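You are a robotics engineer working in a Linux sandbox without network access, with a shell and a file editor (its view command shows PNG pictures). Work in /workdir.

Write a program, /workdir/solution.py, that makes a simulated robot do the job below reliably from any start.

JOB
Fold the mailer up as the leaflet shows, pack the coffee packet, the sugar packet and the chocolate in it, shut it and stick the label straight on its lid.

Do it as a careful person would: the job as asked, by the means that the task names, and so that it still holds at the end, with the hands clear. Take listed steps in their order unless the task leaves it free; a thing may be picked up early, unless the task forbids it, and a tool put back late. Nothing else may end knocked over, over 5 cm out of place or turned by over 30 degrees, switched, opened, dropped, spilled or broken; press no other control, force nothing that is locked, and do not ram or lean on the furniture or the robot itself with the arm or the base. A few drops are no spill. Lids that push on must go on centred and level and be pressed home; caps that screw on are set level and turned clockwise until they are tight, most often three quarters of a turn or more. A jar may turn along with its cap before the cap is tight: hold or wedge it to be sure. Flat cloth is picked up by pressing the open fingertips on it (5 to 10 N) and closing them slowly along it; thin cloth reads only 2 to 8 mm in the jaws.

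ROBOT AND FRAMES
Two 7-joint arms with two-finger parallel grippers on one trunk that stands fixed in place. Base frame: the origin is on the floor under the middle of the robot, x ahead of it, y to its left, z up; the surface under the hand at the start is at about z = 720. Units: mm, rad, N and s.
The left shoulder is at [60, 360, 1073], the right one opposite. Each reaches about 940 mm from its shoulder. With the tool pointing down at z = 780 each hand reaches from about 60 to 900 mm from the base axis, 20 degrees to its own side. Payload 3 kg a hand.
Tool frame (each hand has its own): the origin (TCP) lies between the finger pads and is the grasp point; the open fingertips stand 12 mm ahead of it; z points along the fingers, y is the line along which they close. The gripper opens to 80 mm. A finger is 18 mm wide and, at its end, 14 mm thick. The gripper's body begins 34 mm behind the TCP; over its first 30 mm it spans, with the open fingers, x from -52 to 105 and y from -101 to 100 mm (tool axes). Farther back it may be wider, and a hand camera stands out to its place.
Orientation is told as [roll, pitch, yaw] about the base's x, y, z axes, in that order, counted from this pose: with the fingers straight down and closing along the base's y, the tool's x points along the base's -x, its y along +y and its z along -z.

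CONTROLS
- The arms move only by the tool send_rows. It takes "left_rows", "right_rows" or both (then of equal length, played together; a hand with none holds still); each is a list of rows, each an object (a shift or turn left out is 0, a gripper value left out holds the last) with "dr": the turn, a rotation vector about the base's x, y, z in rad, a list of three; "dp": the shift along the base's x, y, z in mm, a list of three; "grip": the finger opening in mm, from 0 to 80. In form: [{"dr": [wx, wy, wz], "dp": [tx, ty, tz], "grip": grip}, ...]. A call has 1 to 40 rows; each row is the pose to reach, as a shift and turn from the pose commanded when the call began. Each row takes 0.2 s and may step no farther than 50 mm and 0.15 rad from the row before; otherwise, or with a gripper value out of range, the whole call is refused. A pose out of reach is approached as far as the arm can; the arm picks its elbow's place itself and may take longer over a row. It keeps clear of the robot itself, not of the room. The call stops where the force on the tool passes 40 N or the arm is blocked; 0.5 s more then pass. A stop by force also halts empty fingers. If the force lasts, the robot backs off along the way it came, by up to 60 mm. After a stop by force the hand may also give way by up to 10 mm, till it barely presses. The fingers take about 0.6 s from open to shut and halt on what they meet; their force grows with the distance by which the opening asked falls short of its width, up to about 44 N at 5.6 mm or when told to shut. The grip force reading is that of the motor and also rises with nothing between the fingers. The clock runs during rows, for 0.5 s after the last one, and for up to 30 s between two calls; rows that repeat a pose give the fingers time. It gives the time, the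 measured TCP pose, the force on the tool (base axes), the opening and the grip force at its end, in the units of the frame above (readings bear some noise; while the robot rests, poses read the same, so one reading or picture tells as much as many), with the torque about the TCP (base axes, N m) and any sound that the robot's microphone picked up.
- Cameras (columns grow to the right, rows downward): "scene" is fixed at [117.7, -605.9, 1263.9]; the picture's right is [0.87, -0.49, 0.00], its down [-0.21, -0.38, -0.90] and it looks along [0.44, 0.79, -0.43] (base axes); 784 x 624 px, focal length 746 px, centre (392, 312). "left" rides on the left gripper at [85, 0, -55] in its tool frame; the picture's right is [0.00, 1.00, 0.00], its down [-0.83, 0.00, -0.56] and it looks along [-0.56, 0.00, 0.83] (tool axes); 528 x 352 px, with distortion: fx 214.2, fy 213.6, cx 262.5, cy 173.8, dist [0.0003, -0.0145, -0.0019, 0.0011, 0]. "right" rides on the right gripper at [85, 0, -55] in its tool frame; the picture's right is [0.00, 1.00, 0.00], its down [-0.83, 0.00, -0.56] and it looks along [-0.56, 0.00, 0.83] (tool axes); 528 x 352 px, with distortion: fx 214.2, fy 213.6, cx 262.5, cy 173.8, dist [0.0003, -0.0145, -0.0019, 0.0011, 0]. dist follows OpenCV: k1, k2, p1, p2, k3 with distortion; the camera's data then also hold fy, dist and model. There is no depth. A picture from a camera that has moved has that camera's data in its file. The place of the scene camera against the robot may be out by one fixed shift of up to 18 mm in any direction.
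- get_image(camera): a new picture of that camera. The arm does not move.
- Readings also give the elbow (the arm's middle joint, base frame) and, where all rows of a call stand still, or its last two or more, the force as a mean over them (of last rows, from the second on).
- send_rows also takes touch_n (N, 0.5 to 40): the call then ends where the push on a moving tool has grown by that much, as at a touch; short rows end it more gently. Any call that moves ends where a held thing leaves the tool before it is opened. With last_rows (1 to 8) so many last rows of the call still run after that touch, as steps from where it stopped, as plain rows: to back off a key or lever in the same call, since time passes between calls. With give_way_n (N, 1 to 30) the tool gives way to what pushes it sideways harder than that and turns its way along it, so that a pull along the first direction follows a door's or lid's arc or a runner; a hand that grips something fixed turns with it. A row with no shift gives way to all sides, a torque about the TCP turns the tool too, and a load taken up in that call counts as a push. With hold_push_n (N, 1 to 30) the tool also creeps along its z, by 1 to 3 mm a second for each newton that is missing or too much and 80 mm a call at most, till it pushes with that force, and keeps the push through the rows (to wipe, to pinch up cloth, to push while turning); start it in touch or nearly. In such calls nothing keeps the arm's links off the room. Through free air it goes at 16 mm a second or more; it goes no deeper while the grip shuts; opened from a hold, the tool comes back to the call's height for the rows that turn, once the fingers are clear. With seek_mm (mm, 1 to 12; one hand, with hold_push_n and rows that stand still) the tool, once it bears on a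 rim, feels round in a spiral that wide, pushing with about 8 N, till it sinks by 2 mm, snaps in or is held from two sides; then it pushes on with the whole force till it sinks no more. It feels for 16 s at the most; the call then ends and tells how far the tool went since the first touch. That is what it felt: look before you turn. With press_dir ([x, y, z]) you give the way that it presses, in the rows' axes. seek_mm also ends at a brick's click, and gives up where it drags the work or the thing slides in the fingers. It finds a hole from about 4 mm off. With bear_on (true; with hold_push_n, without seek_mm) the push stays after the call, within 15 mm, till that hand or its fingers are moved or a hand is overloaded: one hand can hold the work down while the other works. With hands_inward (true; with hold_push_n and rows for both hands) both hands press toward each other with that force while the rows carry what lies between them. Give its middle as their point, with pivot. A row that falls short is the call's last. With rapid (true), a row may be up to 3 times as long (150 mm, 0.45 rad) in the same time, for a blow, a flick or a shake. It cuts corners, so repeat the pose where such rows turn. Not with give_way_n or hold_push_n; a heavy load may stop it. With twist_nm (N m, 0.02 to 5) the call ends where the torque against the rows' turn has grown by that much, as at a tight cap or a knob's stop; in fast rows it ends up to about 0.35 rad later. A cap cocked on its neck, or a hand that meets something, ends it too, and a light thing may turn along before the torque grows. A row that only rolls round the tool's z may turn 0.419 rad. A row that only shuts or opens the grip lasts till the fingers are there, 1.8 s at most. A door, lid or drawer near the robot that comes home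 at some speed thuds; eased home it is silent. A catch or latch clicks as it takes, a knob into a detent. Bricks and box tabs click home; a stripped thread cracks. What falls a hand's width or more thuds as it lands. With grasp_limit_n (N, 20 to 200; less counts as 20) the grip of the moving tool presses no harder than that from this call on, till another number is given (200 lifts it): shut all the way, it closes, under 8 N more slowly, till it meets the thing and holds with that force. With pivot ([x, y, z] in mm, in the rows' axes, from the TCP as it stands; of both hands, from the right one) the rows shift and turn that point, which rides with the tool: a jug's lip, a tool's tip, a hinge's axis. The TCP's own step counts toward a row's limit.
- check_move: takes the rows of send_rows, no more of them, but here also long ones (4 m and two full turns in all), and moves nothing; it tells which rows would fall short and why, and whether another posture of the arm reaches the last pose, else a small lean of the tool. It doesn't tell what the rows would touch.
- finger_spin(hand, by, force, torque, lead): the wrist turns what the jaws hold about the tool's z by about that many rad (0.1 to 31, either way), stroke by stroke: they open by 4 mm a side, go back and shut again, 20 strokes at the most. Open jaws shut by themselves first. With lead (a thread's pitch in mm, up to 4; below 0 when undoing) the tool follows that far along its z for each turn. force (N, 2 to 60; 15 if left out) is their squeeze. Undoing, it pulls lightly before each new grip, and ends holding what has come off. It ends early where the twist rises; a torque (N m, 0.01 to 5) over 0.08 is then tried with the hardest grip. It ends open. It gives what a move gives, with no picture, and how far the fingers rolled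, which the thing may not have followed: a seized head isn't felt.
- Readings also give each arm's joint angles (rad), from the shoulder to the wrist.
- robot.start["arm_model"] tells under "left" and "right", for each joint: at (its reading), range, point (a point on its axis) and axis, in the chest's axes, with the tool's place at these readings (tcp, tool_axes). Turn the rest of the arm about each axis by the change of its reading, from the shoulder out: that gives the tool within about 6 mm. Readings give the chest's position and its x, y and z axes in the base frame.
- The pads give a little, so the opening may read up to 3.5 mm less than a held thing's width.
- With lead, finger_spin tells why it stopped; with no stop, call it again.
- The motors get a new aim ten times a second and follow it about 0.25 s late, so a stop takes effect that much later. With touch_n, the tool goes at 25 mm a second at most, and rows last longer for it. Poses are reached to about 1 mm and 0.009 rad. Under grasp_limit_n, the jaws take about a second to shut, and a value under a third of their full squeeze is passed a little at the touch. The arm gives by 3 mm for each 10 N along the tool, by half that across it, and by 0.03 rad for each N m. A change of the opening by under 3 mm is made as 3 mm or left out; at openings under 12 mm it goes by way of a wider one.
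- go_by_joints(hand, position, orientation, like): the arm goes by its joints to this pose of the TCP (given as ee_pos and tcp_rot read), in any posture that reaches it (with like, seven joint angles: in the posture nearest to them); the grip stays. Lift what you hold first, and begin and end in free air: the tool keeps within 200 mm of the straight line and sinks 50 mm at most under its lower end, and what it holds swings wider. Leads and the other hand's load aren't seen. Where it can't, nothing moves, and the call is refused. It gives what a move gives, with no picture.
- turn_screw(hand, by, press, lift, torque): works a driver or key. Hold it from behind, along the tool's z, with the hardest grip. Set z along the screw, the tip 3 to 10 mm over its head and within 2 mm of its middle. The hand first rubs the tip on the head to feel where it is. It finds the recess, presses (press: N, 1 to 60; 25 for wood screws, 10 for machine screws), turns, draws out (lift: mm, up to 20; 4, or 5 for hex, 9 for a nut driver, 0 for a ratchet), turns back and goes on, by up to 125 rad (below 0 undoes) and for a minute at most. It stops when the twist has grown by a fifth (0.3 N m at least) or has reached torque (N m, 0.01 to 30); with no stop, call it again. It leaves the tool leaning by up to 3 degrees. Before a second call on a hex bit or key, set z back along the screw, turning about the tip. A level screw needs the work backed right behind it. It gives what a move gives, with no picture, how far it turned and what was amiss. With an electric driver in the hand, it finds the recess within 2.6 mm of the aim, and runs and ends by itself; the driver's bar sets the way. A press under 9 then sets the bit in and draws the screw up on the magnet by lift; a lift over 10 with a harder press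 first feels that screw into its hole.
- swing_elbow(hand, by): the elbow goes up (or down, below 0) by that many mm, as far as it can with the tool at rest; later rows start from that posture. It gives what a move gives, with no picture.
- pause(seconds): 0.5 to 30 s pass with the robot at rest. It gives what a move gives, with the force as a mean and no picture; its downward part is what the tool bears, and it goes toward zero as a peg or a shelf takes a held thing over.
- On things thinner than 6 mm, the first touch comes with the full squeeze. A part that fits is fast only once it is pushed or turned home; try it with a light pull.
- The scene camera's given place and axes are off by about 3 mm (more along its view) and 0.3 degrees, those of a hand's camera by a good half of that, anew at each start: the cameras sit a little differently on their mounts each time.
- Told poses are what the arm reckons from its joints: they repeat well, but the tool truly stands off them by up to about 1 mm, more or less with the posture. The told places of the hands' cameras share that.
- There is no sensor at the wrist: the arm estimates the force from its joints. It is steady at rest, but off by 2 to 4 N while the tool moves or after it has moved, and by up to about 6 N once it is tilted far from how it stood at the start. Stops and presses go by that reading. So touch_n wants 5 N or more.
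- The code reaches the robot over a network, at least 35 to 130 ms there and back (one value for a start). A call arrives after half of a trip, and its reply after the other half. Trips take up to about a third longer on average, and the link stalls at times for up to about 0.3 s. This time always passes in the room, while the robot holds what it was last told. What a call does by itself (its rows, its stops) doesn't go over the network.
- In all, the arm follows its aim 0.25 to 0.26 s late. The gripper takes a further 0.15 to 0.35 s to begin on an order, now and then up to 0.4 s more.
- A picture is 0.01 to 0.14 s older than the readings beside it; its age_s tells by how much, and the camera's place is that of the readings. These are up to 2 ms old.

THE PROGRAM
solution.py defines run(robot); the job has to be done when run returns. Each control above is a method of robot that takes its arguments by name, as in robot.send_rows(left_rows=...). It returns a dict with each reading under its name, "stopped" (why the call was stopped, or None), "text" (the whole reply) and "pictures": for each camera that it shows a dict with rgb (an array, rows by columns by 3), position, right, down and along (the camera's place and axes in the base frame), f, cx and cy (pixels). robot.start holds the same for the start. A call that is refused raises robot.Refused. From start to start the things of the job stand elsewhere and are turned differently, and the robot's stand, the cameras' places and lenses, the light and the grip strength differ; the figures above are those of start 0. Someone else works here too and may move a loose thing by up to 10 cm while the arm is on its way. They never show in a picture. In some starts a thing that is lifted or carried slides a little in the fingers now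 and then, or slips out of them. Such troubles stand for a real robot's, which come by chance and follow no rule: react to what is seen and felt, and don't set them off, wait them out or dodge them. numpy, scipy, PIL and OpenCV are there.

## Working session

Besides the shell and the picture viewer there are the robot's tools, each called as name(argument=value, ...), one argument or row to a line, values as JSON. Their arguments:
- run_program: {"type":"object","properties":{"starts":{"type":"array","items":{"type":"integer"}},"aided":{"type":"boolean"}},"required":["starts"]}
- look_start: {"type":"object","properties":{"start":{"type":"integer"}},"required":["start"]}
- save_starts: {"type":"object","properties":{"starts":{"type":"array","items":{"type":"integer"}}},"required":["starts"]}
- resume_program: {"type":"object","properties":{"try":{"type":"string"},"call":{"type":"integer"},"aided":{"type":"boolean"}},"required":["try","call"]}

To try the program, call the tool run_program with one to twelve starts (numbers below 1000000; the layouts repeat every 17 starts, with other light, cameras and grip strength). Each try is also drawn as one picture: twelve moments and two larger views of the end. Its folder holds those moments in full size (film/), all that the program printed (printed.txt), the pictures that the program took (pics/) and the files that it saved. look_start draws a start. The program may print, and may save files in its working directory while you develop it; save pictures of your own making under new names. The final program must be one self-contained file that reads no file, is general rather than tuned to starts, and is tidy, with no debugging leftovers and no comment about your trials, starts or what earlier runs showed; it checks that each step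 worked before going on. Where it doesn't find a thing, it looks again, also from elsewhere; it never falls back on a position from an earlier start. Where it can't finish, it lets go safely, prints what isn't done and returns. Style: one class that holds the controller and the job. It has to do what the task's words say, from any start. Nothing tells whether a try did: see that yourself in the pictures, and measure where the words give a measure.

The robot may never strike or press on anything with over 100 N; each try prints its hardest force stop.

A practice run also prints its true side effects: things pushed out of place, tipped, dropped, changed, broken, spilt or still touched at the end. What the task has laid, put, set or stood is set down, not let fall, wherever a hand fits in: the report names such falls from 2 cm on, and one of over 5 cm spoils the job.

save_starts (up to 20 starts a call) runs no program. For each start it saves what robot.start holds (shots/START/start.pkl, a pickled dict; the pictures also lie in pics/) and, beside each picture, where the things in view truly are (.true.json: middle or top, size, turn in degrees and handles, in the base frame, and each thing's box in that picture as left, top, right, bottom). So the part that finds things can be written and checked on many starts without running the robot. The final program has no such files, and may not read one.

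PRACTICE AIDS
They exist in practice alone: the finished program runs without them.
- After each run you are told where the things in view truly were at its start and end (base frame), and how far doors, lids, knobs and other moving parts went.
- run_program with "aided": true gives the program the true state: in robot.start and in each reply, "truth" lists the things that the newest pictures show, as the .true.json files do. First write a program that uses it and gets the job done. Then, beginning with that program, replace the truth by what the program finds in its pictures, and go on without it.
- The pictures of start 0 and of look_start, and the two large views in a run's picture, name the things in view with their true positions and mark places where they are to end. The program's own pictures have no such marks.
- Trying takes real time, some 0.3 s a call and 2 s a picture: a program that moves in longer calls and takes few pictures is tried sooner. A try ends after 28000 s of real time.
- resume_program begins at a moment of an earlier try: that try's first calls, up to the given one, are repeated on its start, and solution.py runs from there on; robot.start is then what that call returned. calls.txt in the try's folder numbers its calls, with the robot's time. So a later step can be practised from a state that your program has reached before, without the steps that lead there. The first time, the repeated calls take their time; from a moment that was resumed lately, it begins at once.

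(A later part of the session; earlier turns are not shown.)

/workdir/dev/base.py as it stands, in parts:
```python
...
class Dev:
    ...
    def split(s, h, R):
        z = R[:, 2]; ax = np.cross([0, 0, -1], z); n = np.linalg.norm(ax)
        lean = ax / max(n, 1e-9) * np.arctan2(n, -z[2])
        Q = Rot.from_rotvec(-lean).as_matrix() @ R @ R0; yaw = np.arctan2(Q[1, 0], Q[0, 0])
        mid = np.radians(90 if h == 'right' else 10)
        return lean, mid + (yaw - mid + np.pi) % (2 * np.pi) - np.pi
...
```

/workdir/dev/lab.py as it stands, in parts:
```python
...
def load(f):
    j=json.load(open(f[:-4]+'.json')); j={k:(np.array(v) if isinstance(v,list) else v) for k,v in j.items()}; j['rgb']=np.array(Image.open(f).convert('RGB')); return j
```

```bash
cat > /tmp/g.py <<'EOF'
import pickle,glob,numpy as np
np.set_printoptions(suppress=True,precision=0,linewidth=200)
for f in sorted(glob.glob('/workdir/runs/*/log.pkl')):
    if int(f.split('/')[3][:3])<95: continue
    L=pickle.load(open(f,'rb')); last={}; slip=False; out=[]
    for e in L:
        if e['kind']=='move' and e['stopped'] and 'left the tool' in e['stopped']: slip=e['call']
        if e['kind'] in('thing','look'):
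            for n in ('coffee packet','sugar packet','chocolate','label feeder','order board'):
                if n in e['T']:
                    c=np.array(e['T'][n]['centre'])
                    if n in last and np.linalg.norm(c-last[n][0])>12 and abs(c[1])>130 and c[2]<770 and last[n][0][2]<770: out.append('%s c%d-%d %s->%s %s'%(n,last[n][1],e['call'],last[n][0],c,'slip@%d'%slip if slip else ''))
                    last[n]=c,e['call']
            if e['kind']=='thing' and e['name'] in e['T'] and np.linalg.norm((e['got'][0]-e['T'][e['name']]['centre'])[:2])>15: out.append('ERR %s c%d %s %s'%(e['name'],e['call'],e['got'][0],np.array(e['T'][e['name']]['centre'])))
            if e['kind']=='look' and e['true_place'] is not None and np.linalg.norm((e['true_place']-e['place'])[:2])>35: out.append('mailer %s c%d %s->%s'%(e['name'],e['call'],e['place'],e['true_place']))
    if out: print(f.split('/')[3],*out,sep='\n    ')
EOF
python /tmp/g.py
```

```text
095_start12
    mailer start_back_crease c72 [435. 130. -90.]->[393. 107. -79.]
    sugar packet c390-393 [586. 526. 737.]->[514. 547. 737.] slip@264
    sugar packet c393-395 [514. 547. 737.]->[489. 435. 733.] slip@264
    ERR sugar packet c395 [514. 547. 746.] [489. 435. 733.]
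095_start14
    chocolate c420-427 [676. 307. 736.]->[461. 255. 728.] 
095_start15
    coffee packet c363-369 [452. 454. 738.]->[425. 326. 730.] 
    ERR coffee packet c369 [451. 455. 748.] [425. 326. 730.]
    ERR coffee packet c384 [440. 324. 740.] [425. 326. 730.]
    coffee packet c387-389 [425. 326. 730.]->[459. 317. 730.] slip@374
    ERR coffee packet c389 [424. 325. 740.] [459. 317. 730.]
    sugar packet c439-444 [540. 463. 737.]->[539. 449. 737.] slip@429
095_start4
    mailer front_wall_stands c174 [ 309. -136.  -90.]->[ 351. -132. -100.]
104_start23
    mailer back_wall_stands c144 [395. -50. -81.]->[355. -42. -63.]
110_start47
    coffee packet c392-399 [730. 400. 738.]->[436. 235. 730.] 
110_start50
    mailer back_wall_stands c148 [406.  69. -79.]->[368.  59. -63.]
111_start56
    coffee packet c455-458 [572. 340. 738.]->[519. 332. 737.] slip@444
    ERR coffee packet c458 [571. 341. 748.] [519. 332. 737.]
111_start66
    coffee packet c368-374 [452. 454. 738.]->[446. 359. 736.] 
    ERR coffee packet c374 [453. 455. 748.] [446. 359. 736.]
```

```bash
cd /workdir/fin; wc -l *.py; cat mk.py; cat c_ctl.py
```

```text
  329 a_geo.py
  274 b_see.py
   94 c_ctl.py
  918 d_job.py
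   59 fake.py
   17 mk.py
  135 z_dev.py
 1826 total
#!/usr/bin/env python3
"""mk.py [last=N] [from=RUN:STEP] [x=extra.py]  builds the development solution.py"""
import sys,glob,pickle,base64,ast
o=dict(a.split('=') for a in sys.argv[1:])
src=''.join(open(f).read() for f in sorted(glob.glob('/workdir/fin/[a-y]_*.py')))
if 'final' in o:
    src+='\n\ndef run(robot):\n    MailerJob(robot).run()\n'
else:
    src+=open('/workdir/fin/z_dev.py').read(); saved='None'
    if 'from' in o:
        r,k=o['from'].split(':'); r,n=(r.split('s')+['*'])[:2]; d=glob.glob('/workdir/runs/%03d_start%s'%(int(r),n))[0]
        m=pickle.load(open(glob.glob(d+'/**/marks.pkl',recursive=True)[0],'rb'))[int(k)]
        saved='pickle.loads(base64.b64decode(%r))'%base64.b64encode(pickle.dumps(m)); print('resume',d.split('/')[-1],'call',m['calls'])
    if 'strict' in o: src+='STRICT = True\n'
    if 'x' in o: src+=open(o['x']).read()
    src+='\ndef run(robot):\n    Dev(robot, %s).go(%s)\n'%(saved,o.get('last',99))
ast.parse(src); open('/workdir/solution.py','w').write(src)


# ---------------------------------------------------------------- arm motion

def lean_and_yaw(axes, hand):
    """Split tool axes into a lean from upright and a yaw within the reach of that wrist."""
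    pivot = np.cross(-Z, axes[:, 2])
    size = np.linalg.norm(pivot)
    lean = pivot / max(size, 1e-9) * np.degrees(np.arctan2(size, -axes[2, 2]))
    level = turn(-lean) @ axes @ DOWN
    middle = 85 if hand == 'right' else -55
    return np.array([*lean, middle + wrapped(np.degrees(np.arctan2(level[1, 0], level[0, 0])) - middle)])


def rows_between(hand, start, end, step):
    """Poses from one base-frame pose to the next, each within a row's reach of the last."""
    first, last = lean_and_yaw(start[1], hand), lean_and_yaw(end[1], hand)
    count = max(1, int(np.ceil(np.linalg.norm(end[0] - start[0]) / step)))
    while True:
        shares = np.linspace(0, 1, count + 1)[:, None]
        angles = np.radians(first + (last - first) * shares)
        turns = Rotation.from_rotvec(angles[:, :3]) * Rotation.from_rotvec(angles[:, 3:] * Z)
        if (turns[1:] * turns[:-1].inv()).magnitude().max() <= 0.147:
            positions = start[0] + (end[0] - start[0]) * shares
            return [(p, axes, end[2]) for p, axes in zip(positions, turns.as_matrix() @ DOWN)][1:]
        count += 1


def arm_chain(model, joints):
    """Tool position and axes, and each joint's point and axis, from the chest."""
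    axes, origin, points, directions = np.eye(3), np.zeros(3), [], []
    for point, axis, angle in zip(model['point'], model['axis'], joints - np.array(model['at'])):
        points.append(axes @ point + origin)
        directions.append(axes @ unit(axis))
        step = Rotation.from_rotvec(directions[-1] * angle).as_matrix()
        axes, origin = step @ axes, step @ (origin - points[-1]) + points[-1]
    return axes @ model['tcp'] + origin, axes @ np.transpose(model['tool_axes']), np.array(points), np.array(directions)


def posture(model, hand, position, axes, now, elbow_out=110):
    """Joint angles for a tool pose (from the chest) with the elbow up and a little outward."""
    low, high = np.transpose(model['range'])
    found = []
    for wrist in (-2.5, -0.8, 1.0):
        joints = np.array([0.2, 0.1, 0.2, 2.4, 0, 0.8, wrist])
        for _ in range(60):
            tcp, tool, points, directions = arm_chain(model, joints)
            outward = -SIDE[hand] * unit(np.cross(Z, position - 200 * axes[:, 2] - points[0]))
            error = np.r_[(position - tcp) / 300, Rotation.from_matrix(axes @ tool.T).as_rotvec(),
                          (elbow_out - (points[3] - points[0]) @ outward) / 300]
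            jacobian = np.r_[np.cross(directions, tcp - points).T / 300, directions.T,
                             [np.cross(directions, points[3] - points) @ outward / 300 * (np.arange(7) < 3)]]
            step = jacobian.T @ np.linalg.solve(jacobian @ jacobian.T + 1e-3 * np.eye(7), error)
            joints = np.clip(joints + step * min(1, 0.3 / (np.abs(step).max() + 1e-9)), low + 0.05, high - 0.05)
        strain = 0.3 * abs(joints[4]) + max(0, -joints[5]) + 0.05 * abs(joints[6] + 0.8)
        found.append((20 * np.linalg.norm(error) + strain, joints.tolist()))
    joints = np.array(min(found)[1])
    twin = np.r_[wrapped(joints[0] + np.pi, 2 * np.pi), -joints[1], wrapped(joints[2] + np.pi, 2 * np.pi), joints[3:]]
    return min(joints, twin, key=lambda q: np.abs(q - now).sum() + 6 * np.maximum(np.abs(q[[0, 2]]) - 1.6, 0).sum())


def blocks_in_the_way(things, table_end):
    """name -> (place, size) of the blocks that stand for what is on and beside the table."""
    label, yaw = things['label'][0], wrapped(things['label'][1] + 90, 180) - 90
    row = unit((things['chocolate'][0] - things['coffee packet'][0]) * (1, 1, 0))
    board = np.mean([things[name][0] for name in PACKETS], 0) + 7 * row
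    bearing = np.degrees(np.arctan2(row[1], row[0]))
    return {'counter': ((600, table_end - 500, 0), (1200, 1000, 90)),
            'feeder': ((*(label + turn(yaw * Z) @ (14 * Y))[:2], yaw), (120, 145, FEEDER + 1)),
            'board': ((*board[:2], bearing), (270, 150, BOARD)),
            'rim of the board': ((*(board + 132 * row)[:2], bearing), (10, 150, 30)),
            **{name: ((*things[name][0][:2], things[name][1]), np.add(SIZES[name], (6, 6, BOARD))) for name in PACKETS}}


def distances(points, place, size):
    """How far base-frame points are from a block that stands on the table; negative inside it."""
    axes, origin = on_table(place)
    beyond = np.abs((points - origin) @ axes) - np.multiply(size, (0.5, 0.5, 1))
    return np.linalg.norm(np.maximum(beyond, 0), axis=1) + np.minimum(beyond.max(1), 0)


def footprint(shape, **poses):
    """What a mailer of this shape and the hands in these poses take up near the table, and where the wrists are."""
    poses = [(hand, mirrored(pose, hand)) for hand in poses for pose in poses[hand]]
    points = np.vstack([outline_points(shape)] + [hand_points(pose, 35) for _, pose in poses])
    return points[points[:, 2] < 110], [(hand, backed(pose, WRIST)[0]) for hand, pose in poses]


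def clearance(work, place, obstacles):
    """The least room that a footprint has at a place: to blocks on the table, and to the shoulders."""
    points, wrists = work
    frame = on_table(place)
    gaps = [np.linalg.norm(placed(wrist, frame) - SHOULDERS[hand]) - CRAMPED for hand, wrist in wrists]
    return min(gaps + [distances(placed(points, frame), *block).min() for block in obstacles.values()])
```

```bash
cd /workdir/fin; cat d_job.py | head -420
```

```text
class MailerJob:
    """The robot's controller and the steps of the job. A step that goes wrong raises RuntimeError."""

    def __init__(self, robot):
        self.robot = robot
        self.state = robot.start
        self.arms = robot.start.get('arm_model')
        self.aim = {hand: self.pose(hand) for hand in HANDS}
        self.mounting = {hand: np.zeros(6) for hand in HANDS}
        self.loaded = set()  # hands that grip or press the mailer
        self.holder = None  # the hand that keeps it still while the other works
        self.carrier = None  # the hand that carries a packet
        self.place = np.array([450.0, 0, -90])  # the mailer's x, y and yaw
        self.shape = dict.fromkeys([*PANELS, 'lift'], 0)  # the angles of its creases
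        self.clicks = 0  # tabs heard to click home
        self.edge = None  # x of the table's front edge
        self.obstacles = {}

    # ------------------------------------------------------------ controller

    def pose(self, hand):
        axes = Rotation.from_euler('xyz', self.state[f'{hand}_tcp_rot']).as_matrix() @ DOWN
        return np.array(self.state[f'{hand}_ee_pos'], float), axes, self.width(hand)

    def width(self, hand):
        return self.state[f'{hand}_gripper_width']

    def support(self, hand):
        return self.state[f'{hand}_contact_force'][2]

    def in_base(self, hand, pose, place=None):
        frame = on_table(self.place if place is None else place)
        position, axes, opening = mirrored(pose, hand)
        return placed(position, frame), frame[0] @ axes, opening

    def row(self, hand, pose):
        position, axes, _ = self.aim[hand]
        row = {'dp': (pose[0] - position).tolist(), 'dr': Rotation.from_matrix(pose[1] @ axes.T).as_rotvec().tolist()}
        return row if pose[2] is None else {**row, 'grip': float(np.clip(pose[2], 0, 80))}

    def send(self, paths, resumes=2, **options):
        """Play lists of base-frame poses, one a row. A loaded hand keeps its aim, and so its push."""
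        paths = {**{hand: [opened(self.aim[hand], None)] for hand in self.loaded}, **paths}
        count = max(map(len, paths.values()))
        paths = {hand: path + path[-1:] * (count - len(path)) for hand, path in paths.items()}
        still = {hand for hand in paths if np.array_equal(paths[hand][-1][0], self.aim[hand][0])}
        for first in range(0, count, 40):
            part = {hand: path[first:first + 40] for hand, path in paths.items()}
            rows = {f'{hand}_rows': [self.row(hand, pose) for pose in part[hand]] for hand in part}
            self.state = self.robot.send_rows(**rows, **options)
            self.aim.update({hand: part[hand][-1] for hand in part})
            self.clicks += self.state['text'].count('click')
            stopped, short = self.state['stopped'], 'out of reach' in self.state['text']
            if stopped or short:
                break
        for hand in paths:
            if hand not in self.loaded or stopped:
                self.aim[hand] = self.pose(hand)
        if stopped:
            where = re.search(r'row (\d+) \((\w+) hand', stopped)
            if 'touch_n' in options and 'force on the tool' in stopped:
                return
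            harmless = set(HANDS) - {self.holder, self.carrier} if 'left the tool' in stopped else self.loaded & still
            if not (resumes and where and where[2] in harmless):
                raise RuntimeError(stopped)
            done = min(count, first + int(where[1])) - 1
            self.send({hand: self.rows_through(hand, paths[hand][done:], 45) for hand in paths}, resumes - 1, **options)
        elif short and max(np.linalg.norm(self.pose(hand)[0] - paths[hand][-1][0]) for hand in paths) > 15:
            raise RuntimeError('a pose is out of reach')

    def rows_through(self, hand, poses, step):
        rows = [self.aim[hand]]
        for pose in poses:
            rows += rows_between(hand, rows[-1], pose, step)
        return rows[1:]

    def travel(self, hand, *poses, step=45, **options):
        """Go through poses of the base frame, by at most `step` mm a row."""
        self.send({hand: self.rows_through(hand, poses, step)}, **options)

    def travel_both(self, **poses):
        self.send({hand: self.rows_through(hand, poses[hand], 45) for hand in poses})

    def move(self, hand, *poses, **options):
        """Go through poses of the mailer frame."""
        self.travel(hand, *[self.in_base(hand, pose) for pose in poses], **options)

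    def outlook(self, hand):
        """Where a free hand waits, with its camera on the mailer."""
        return self.in_base(hand, VIEW, (max(self.place[0], 430), self.place[1], -90))

    def withdraw(self, hand, *poses):
        """Go through poses of the mailer frame and on to the outlook."""
        self.travel(hand, *[self.in_base(hand, pose) for pose in poses], self.outlook(hand))

    def grip(self, hand, opening, **options):
        self.travel(hand, *[opened(self.aim[hand], opening)] * 3, **options)

    def seize(self, hand, name, thinnest, thickest, force=200):
        """Shut the jaws and make sure that the thing is between them."""
        self.grip(hand, 0, grasp_limit_n=force)
        if not thinnest <= self.width(hand) <= thickest:
            raise RuntimeError(f'the jaws missed the {name}')

    def wait(self, seconds):
        self.send({hand: [opened(self.aim[hand], None)] * int(5 * seconds) for hand in HANDS})

    def tidy_arm(self, hand):
        """Bring the arm step by step into a posture with room in every joint, the tool staying where it is."""
        position, axes, _ = self.aim[hand]
        now = np.array(self.state[f'{hand}_joint angles'])
        roomy = posture(self.arms[hand], hand, position - self.state['chest position'], axes, now)
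        orientation = Rotation.from_matrix(axes @ DOWN).as_euler('xyz').tolist()
        for joints in np.linspace(now, roomy, int(np.abs(roomy - now).max() / 0.6 + 0.6) + 1)[1:]:
            with suppress(self.robot.Refused):
                self.state = self.robot.go_by_joints(hand=hand, position=position.tolist(), orientation=orientation,
                                                     like=joints.tolist())
                self.aim[hand] = self.pose(hand)

    def straighten_wrist(self, hand):
        """Point the tool along the forearm, from where the wrist can bend to any side."""
        joints = np.array(self.state[f'{hand}_joint angles']) * (np.arange(7) != 5)
        position, axes, *_ = arm_chain(self.arms[hand], joints)
        with suppress(RuntimeError):
            self.travel(hand, (position + self.state['chest position'], axes, None))

    def cross(self, hand, pose):
        """Go through free air to a base-frame pose and tidy the arm, also where it gets stuck on the way."""
        try:
            self.travel(hand, pose)
        except RuntimeError:
            if self.state['stopped']:
                raise
            self.straighten_wrist(hand)
            self.tidy_arm(hand)
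            self.travel(hand, pose)
        self.tidy_arm(hand)

    def approach(self, hand, far, near, pose):
        """Reach a pose by way of two others, the last stretch slowly."""
        self.cross(hand, self.in_base(hand, far))
        self.move(hand, near)
        self.move(hand, pose, step=15)

    def bear(self, hand, force):
        """Push a hand down until it presses that much harder, and leave it loaded."""
        wanted = self.support(hand) + force
        self.loaded.add(hand)
        for _ in range(7):
            missing = wanted - self.support(hand)
            if missing < 3:
                break
            self.travel(hand, opened(shifted(self.aim[hand], 0, 0, -min(5, missing / 3)), None), step=1, touch_n=30)

    def press(self, hand, x, y, axes, opening=80, force=10):
        """Hold the flat card down with the fingertips."""
        pose = np.array([x, y, 10.0]), axes, opening
        self.cross(hand, self.in_base(hand, shifted(pose, 0, 0, 80)))
        self.move(hand, shifted(pose, 0, 0, 16))
        self.move(hand, pose, step=2, touch_n=8)
        self.bear(hand, force)

    def release(self, hand, *way):
        """Open a loaded hand, lift it and go on through poses of the mailer frame to the outlook."""
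        self.grip(hand, max(50, self.width(hand)))
        self.travel(hand, opened(shifted(self.aim[hand], 0, 0, 65), None))
        self.loaded.discard(hand)
        self.holder = None if self.holder == hand else self.holder
        self.aim[hand] = self.pose(hand)
        self.withdraw(hand, *way)

    def back_off(self, hand):
        """Set down what the hand carries, let go and leave for the outlook."""
        self.loaded.discard(hand)
        self.aim[hand] = self.pose(hand)
        if self.carrier == hand and self.state[f'{hand}_gripper_force'] > 8:
            drop = self.aim[hand][0][2] - TABLE - 20
            self.travel(hand, opened(shifted(self.aim[hand], 0, 0, -drop), None), step=5, touch_n=8)
        self.carrier = None if self.carrier == hand else self.carrier
        self.holder = None if self.holder == hand else self.holder
        if self.aim[hand][0][2] < TABLE + 280:
            self.grip(hand, min(80, self.width(hand) + 25))
            with suppress(RuntimeError):
                self.travel(hand, opened(backed(self.aim[hand], 50), None), step=15)
            (x, y, z), axes, _ = self.aim[hand]
            level = turn(lean_and_yaw(axes, hand)[3] * Z) @ DOWN
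            with suppress(RuntimeError):
                self.travel(hand, (np.array([max(x, 330), y, max(z, TABLE + 300)]), level, None), step=15)
        self.tidy_arm(hand)
        self.withdraw(hand)

    def attempt(self, step, check, *arguments, tries=3):
        """Do a step until its check passes."""
        for tries_left in reversed(range(tries)):
            try:
                step(*arguments)
                trouble = 'it did not stay as it should'
            except RuntimeError as error:
                trouble = str(error)
                for hand in sorted(HANDS, key=lambda hand: hand == self.holder):
                    if hand != self.holder or self.width(hand) < 0.8:
                        self.back_off(hand)
            if check(*arguments):
                return
            if not tries_left:
                raise RuntimeError(trouble)

    # ------------------------------------------------------------ looking

    def picture(self, hand):
        return remounted(prepared(self.robot.get_image(camera=hand)['pictures'][hand]), self.mounting[hand])

    def match(self, guesses, hands):
        """Fit the mailer to pictures from where the hands are.

        A guess gives (expected angle, spread) for creases that may have moved; the best one wins."""
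        pictures = [self.picture(hand) for hand in hands]
        ranges = [(10, 2)] if self.holder else [(35, 6)] if self.loaded else [(35, 6), (150, 44)]
        fits = []
        for limits in ranges:
            fits += [fit_mailer(pictures, self.place, self.shape, guess, *limits) for guess in guesses]
            _, share, place, shape = max(fits, key=lambda fit: fit[0])
            if share > 0.7:
                break
        if share < 0.45:
            return None
        self.place, self.shape = place, shape
        if len(hands) == 1 and shape['front'] > 45:  # from one side, a standing box looks a little too near
            self.place[1] += 2 * SIDE[hands[0]]
        return pictures

    def look(self, *guesses, hands=None):
        """Find the mailer from the outlooks, or else from near them."""
        hands = hands or [hand for hand in HANDS if hand not in self.loaded]
        for offset in (None, (-30, 0, 40), (50, 0, 20)):
            for hand in hands:
                if offset:
                    self.travel(hand, shifted(self.outlook(hand), *offset))
                self.tidy_arm(hand)
            pictures = self.match(guesses, hands)
            if pictures:
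                return pictures
        raise RuntimeError('the mailer is not to be seen')

    def near(self, spread, *names):
        """A guess that these creases are much as they were."""
        return {name: (self.shape[name], spread) for name in names}

    def find(self, name):
        """Middle of the top and yaw of a packet or the label, seen from where the hand is or else from elsewhere."""
        hand, level = ('right', FEEDER) if name == 'label' else ('left', BOARD)
        board = self.obstacles.get('board')
        for offset in (None, (0, 0, 30), (-100, 0, 30), (-50, 150 * SIDE[hand], 30), (120, 0, 30)):
            if offset:
                self.travel(hand, shifted(self.aim[hand], 0, 0, max(0, TABLE + 300 - self.aim[hand][0][2])),
                            shifted(SURVEY[hand], *offset))
            picture = self.picture(hand)
            clarity, middle, yaw = fit_block(picture, name, SIZES[name], level)
            if name in PACKETS and board and distances([(*middle[:2], TABLE)], *board)[0] > 0:
                clarity, middle, yaw = fit_block(picture, name, SIZES[name], 0)
            if clarity > CLEAR:
                return middle, yaw
        raise RuntimeError(f'the {name} is not to be seen')

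    def home_in(self, hand, name, hover):
        """Follow a thing until it is where the hand hovers; `hover` gives that pose for its middle and yaw."""
        self.travel(hand, SURVEY[hand])
        middle, yaw = self.find(name)
        for _ in range(4):
            self.cross(hand, hover(middle, yaw))
            last, (middle, yaw) = middle, self.find(name)
            if np.linalg.norm(middle - last) < 15:
                return middle, yaw
        raise RuntimeError(f'the {name} does not keep still')

    def survey(self):
        """Find the mailer, the cameras' true mounting, the table's edge and what stands in the way."""
        self.travel_both(**{hand: [SURVEY[hand]] for hand in HANDS})
        views = [(hand, self.picture(hand)) for hand in HANDS]
        self.place = search_places([picture for _, picture in views], self.place, self.shape, 150, 50)
        things = {name: self.find(name) for name in SIZES}
        self.obstacles = blocks_in_the_way(things, right_end(views[1][1], things['label'][0][1] - 110))
        self.travel_both(**{hand: [self.outlook(hand)] for hand in HANDS})
        pictures = self.look({})
        self.edge = front_edge(pictures)
        self.mounting = mounting_errors(views + list(zip(HANDS, pictures)), self.place)
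        self.look({})

    # ------------------------------------------------------------ moving and holding the mailer

    def best_place(self, work, places, home):
        """The place that leaves a footprint room, as near to a home place as may be."""
        places = np.array(places, float)
        costs = np.abs(places - home) @ (0.1, 0.04, 0.5)
        best, best_score = None, -np.inf
        for k in np.argsort(costs):
            if ROOM - costs[k] < best_score:
                break
            score = min(ROOM, clearance(work, places[k], self.obstacles)) - costs[k]
            if score > best_score:
                best, best_score = places[k], score
        return best

    def station(self, work):
        """A place for the mailer that is handy for both arms and leaves a footprint room."""
        places = [(x, y, yaw) for x in np.arange(max(380, self.edge + 90), 521, 10) for y in range(-160, 161, 10)
                  for yaw in range(-105, -74, 5)]
        return self.best_place(work, places, (470, self.place[1] / 2, -90))

    def room_for(self, hand, *poses):
        """The footprint of a hand in these poses while the other holds the front wall."""
        holding = [on_front_wall(), shifted(on_front_wall(), 10, 0, 60)]
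        return footprint({**self.shape, **UPRIGHT}, **{hand: poses, OTHER[hand]: holding})

    def ear_room(self, hand):
        back = sweep(lambda ear: behind_back_ear(ear, 85), -24, 100, 25)
        front = sweep(behind_front_ear, -16, 40, 25)
        return self.room_for(hand, *back, backed(back[0], 60), *front, backed(front[0], 65))

    def flap_room(self, hand):
        return self.room_for(hand, shifted(beside_flap(0), 24, 0, 3), *sweep(under_flap, 24, 50),
                             shifted(under_flap(35), 60, 0, 25), astride_side_wall(110, 36, 96, 28))

    def roll_room(self, hand):
        return self.room_for(hand, *sweep(under_flap, 35, 50), shifted(under_flap(35), 60, 0, 20),
                             astride_side_wall(110, 36, 96, 28))

    def lane(self, work, xs, ahead):
        """A square place for the mailer, at one of these x and best so far ahead, that leaves a footprint room."""
        places = [(x, y, -90) for x in xs for y in range(-130, 131, 10)]
        return self.best_place(work, places, (ahead, self.place[1], -90))

    def drag(self, goal):
        """Slide the flat blank to a place under the fingertips of both hands."""
        for _ in range(9):
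            if np.all(np.abs(goal - self.place) < (5, 15, 3)):
                return
            for hand in HANDS:
                self.press(hand, 160, 30, leaning(camera=-90), opening=0, force=0)
            for hand in HANDS:
                self.bear(hand, 9)
            way = 1.05 * (goal - self.place)
            length = np.linalg.norm(way[:2]) + 2.8 * abs(way[2])
            places = self.place + np.linspace(0, min(1, 200 / length), int(min(200, length) / 6) + 2)[1:, None] * way
            axes, origin = on_table(self.place)
            poses = {hand: mirrored(((self.aim[hand][0] - origin) @ axes, axes.T @ self.aim[hand][1], None), hand)
                     for hand in HANDS}
            with suppress(RuntimeError):  # a stroke that is stopped short is made up for by the next
                self.send({hand: [self.in_base(hand, poses[hand], place) for place in places] for hand in HANDS})
                self.place = places[-1]
            self.loaded.clear()
            self.travel_both(**{hand: [shifted(self.aim[hand], 0, 0, 60), self.outlook(hand)] for hand in HANDS})
            self.look(self.near(8, 'back'))
        raise RuntimeError('the blank does not follow the hands')

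    def tow(self, goal):
        """Move the blank to a place by the left wing of its raised lid."""
        for _ in range(4):
            if np.all(np.abs(goal - self.place) < (25, 15, 4)):
                return
            pose = on_wing(self.shape['back'], self.shape['left wing'], 60)
            self.approach('left', shifted(pose, 130, 0, 40), shifted(pose, 70, 0, 0), pose)
            self.seize('left', 'wing', 0.8, 7)
            places = np.linspace(self.place, goal, 11)[1:]
            self.travel('left', *[self.in_base('left', opened(pose, 0), place) for place in places])
            self.place = goal.copy()
            self.grip('left', 40)
            self.withdraw('left', shifted(opened(pose, 40), 70, 0, 0), shifted(pose, 130, 0, 40))
            self.look(self.near(8, 'back', 'left wing'))
        raise RuntimeError('the blank does not follow the hand')

    def take_front_wall(self, hand, station):
        """Grip the front wall as it stands, raise it and bring the base down under it at a station."""
        tilt, wall, lift, start = self.shape['base'], self.shape['front'], self.shape['lift'], self.place
        slope = max(tilt + wall, 72)
        pose = on_front_wall(tilt, wall, lift)[0], on_front_wall(0, slope)[1], 70
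        self.approach(hand, shifted(pose, 0, 0, 70), shifted(pose, 0, 0, 60), pose)
        self.seize(hand, 'front wall', 0.8, 7)

        def lowering(share):
            height = np.interp(share, (0, 0.3, 1), (5, 2, lift))
            pose = on_front_wall(tilt * share, 90 + (slope - tilt - 90) * share, height)
            return self.in_base(hand, pose, start + (station - start) * np.interp(share, (0.1, 0.8), (1, 0)))
        self.travel(hand, *map(lowering, np.linspace(1, 0, 25)))
        self.place = station
        self.shape.update(UPRIGHT)

    def hold(self, hand, work, station=None):
        """Have a hand hold the mailer down by its front wall, where a footprint has room."""
        if station is None:
            station = self.station(work)
            enough = min(ROOM, clearance(work, station, self.obstacles)) - 5
            if self.holder and clearance(work, self.place, self.obstacles) > enough and self.place[0] > station[0] - 35:
                station = self.place
        if not self.holder:
            self.take_front_wall(hand, station)
        elif self.holder != hand:
            pose = on_front_wall(opening=50)
            self.approach(hand, shifted(pose, 110, 0, 110), shifted(pose, 10, 0, 60), pose)
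            self.seize(hand, 'front wall', 0.8, 7)
            self.loaded.add(hand)
            self.release(self.holder, shifted(pose, 150, 0, 130))
        self.holder = hand
        self.loaded.add(hand)
        self.move(hand, on_front_wall(lift=5), step=15)
        self.place = station
        self.move(hand, on_front_wall(lift=5), step=15)
        self.move(hand, on_front_wall(lift=-8), step=2, touch_n=6)
        self.bear(hand, 13)
        self.withdraw(OTHER[hand])

    def steady(self, hand):
        """Have a hand keep the box still by its side wall."""
        if self.holder == hand:
            return
        pose = on_side_wall(50)
        self.approach(hand, shifted(pose, 110, -20, 130), shifted(pose, 0, -15, 50), pose)
        self.seize(hand, 'side wall', 5, 15)
```

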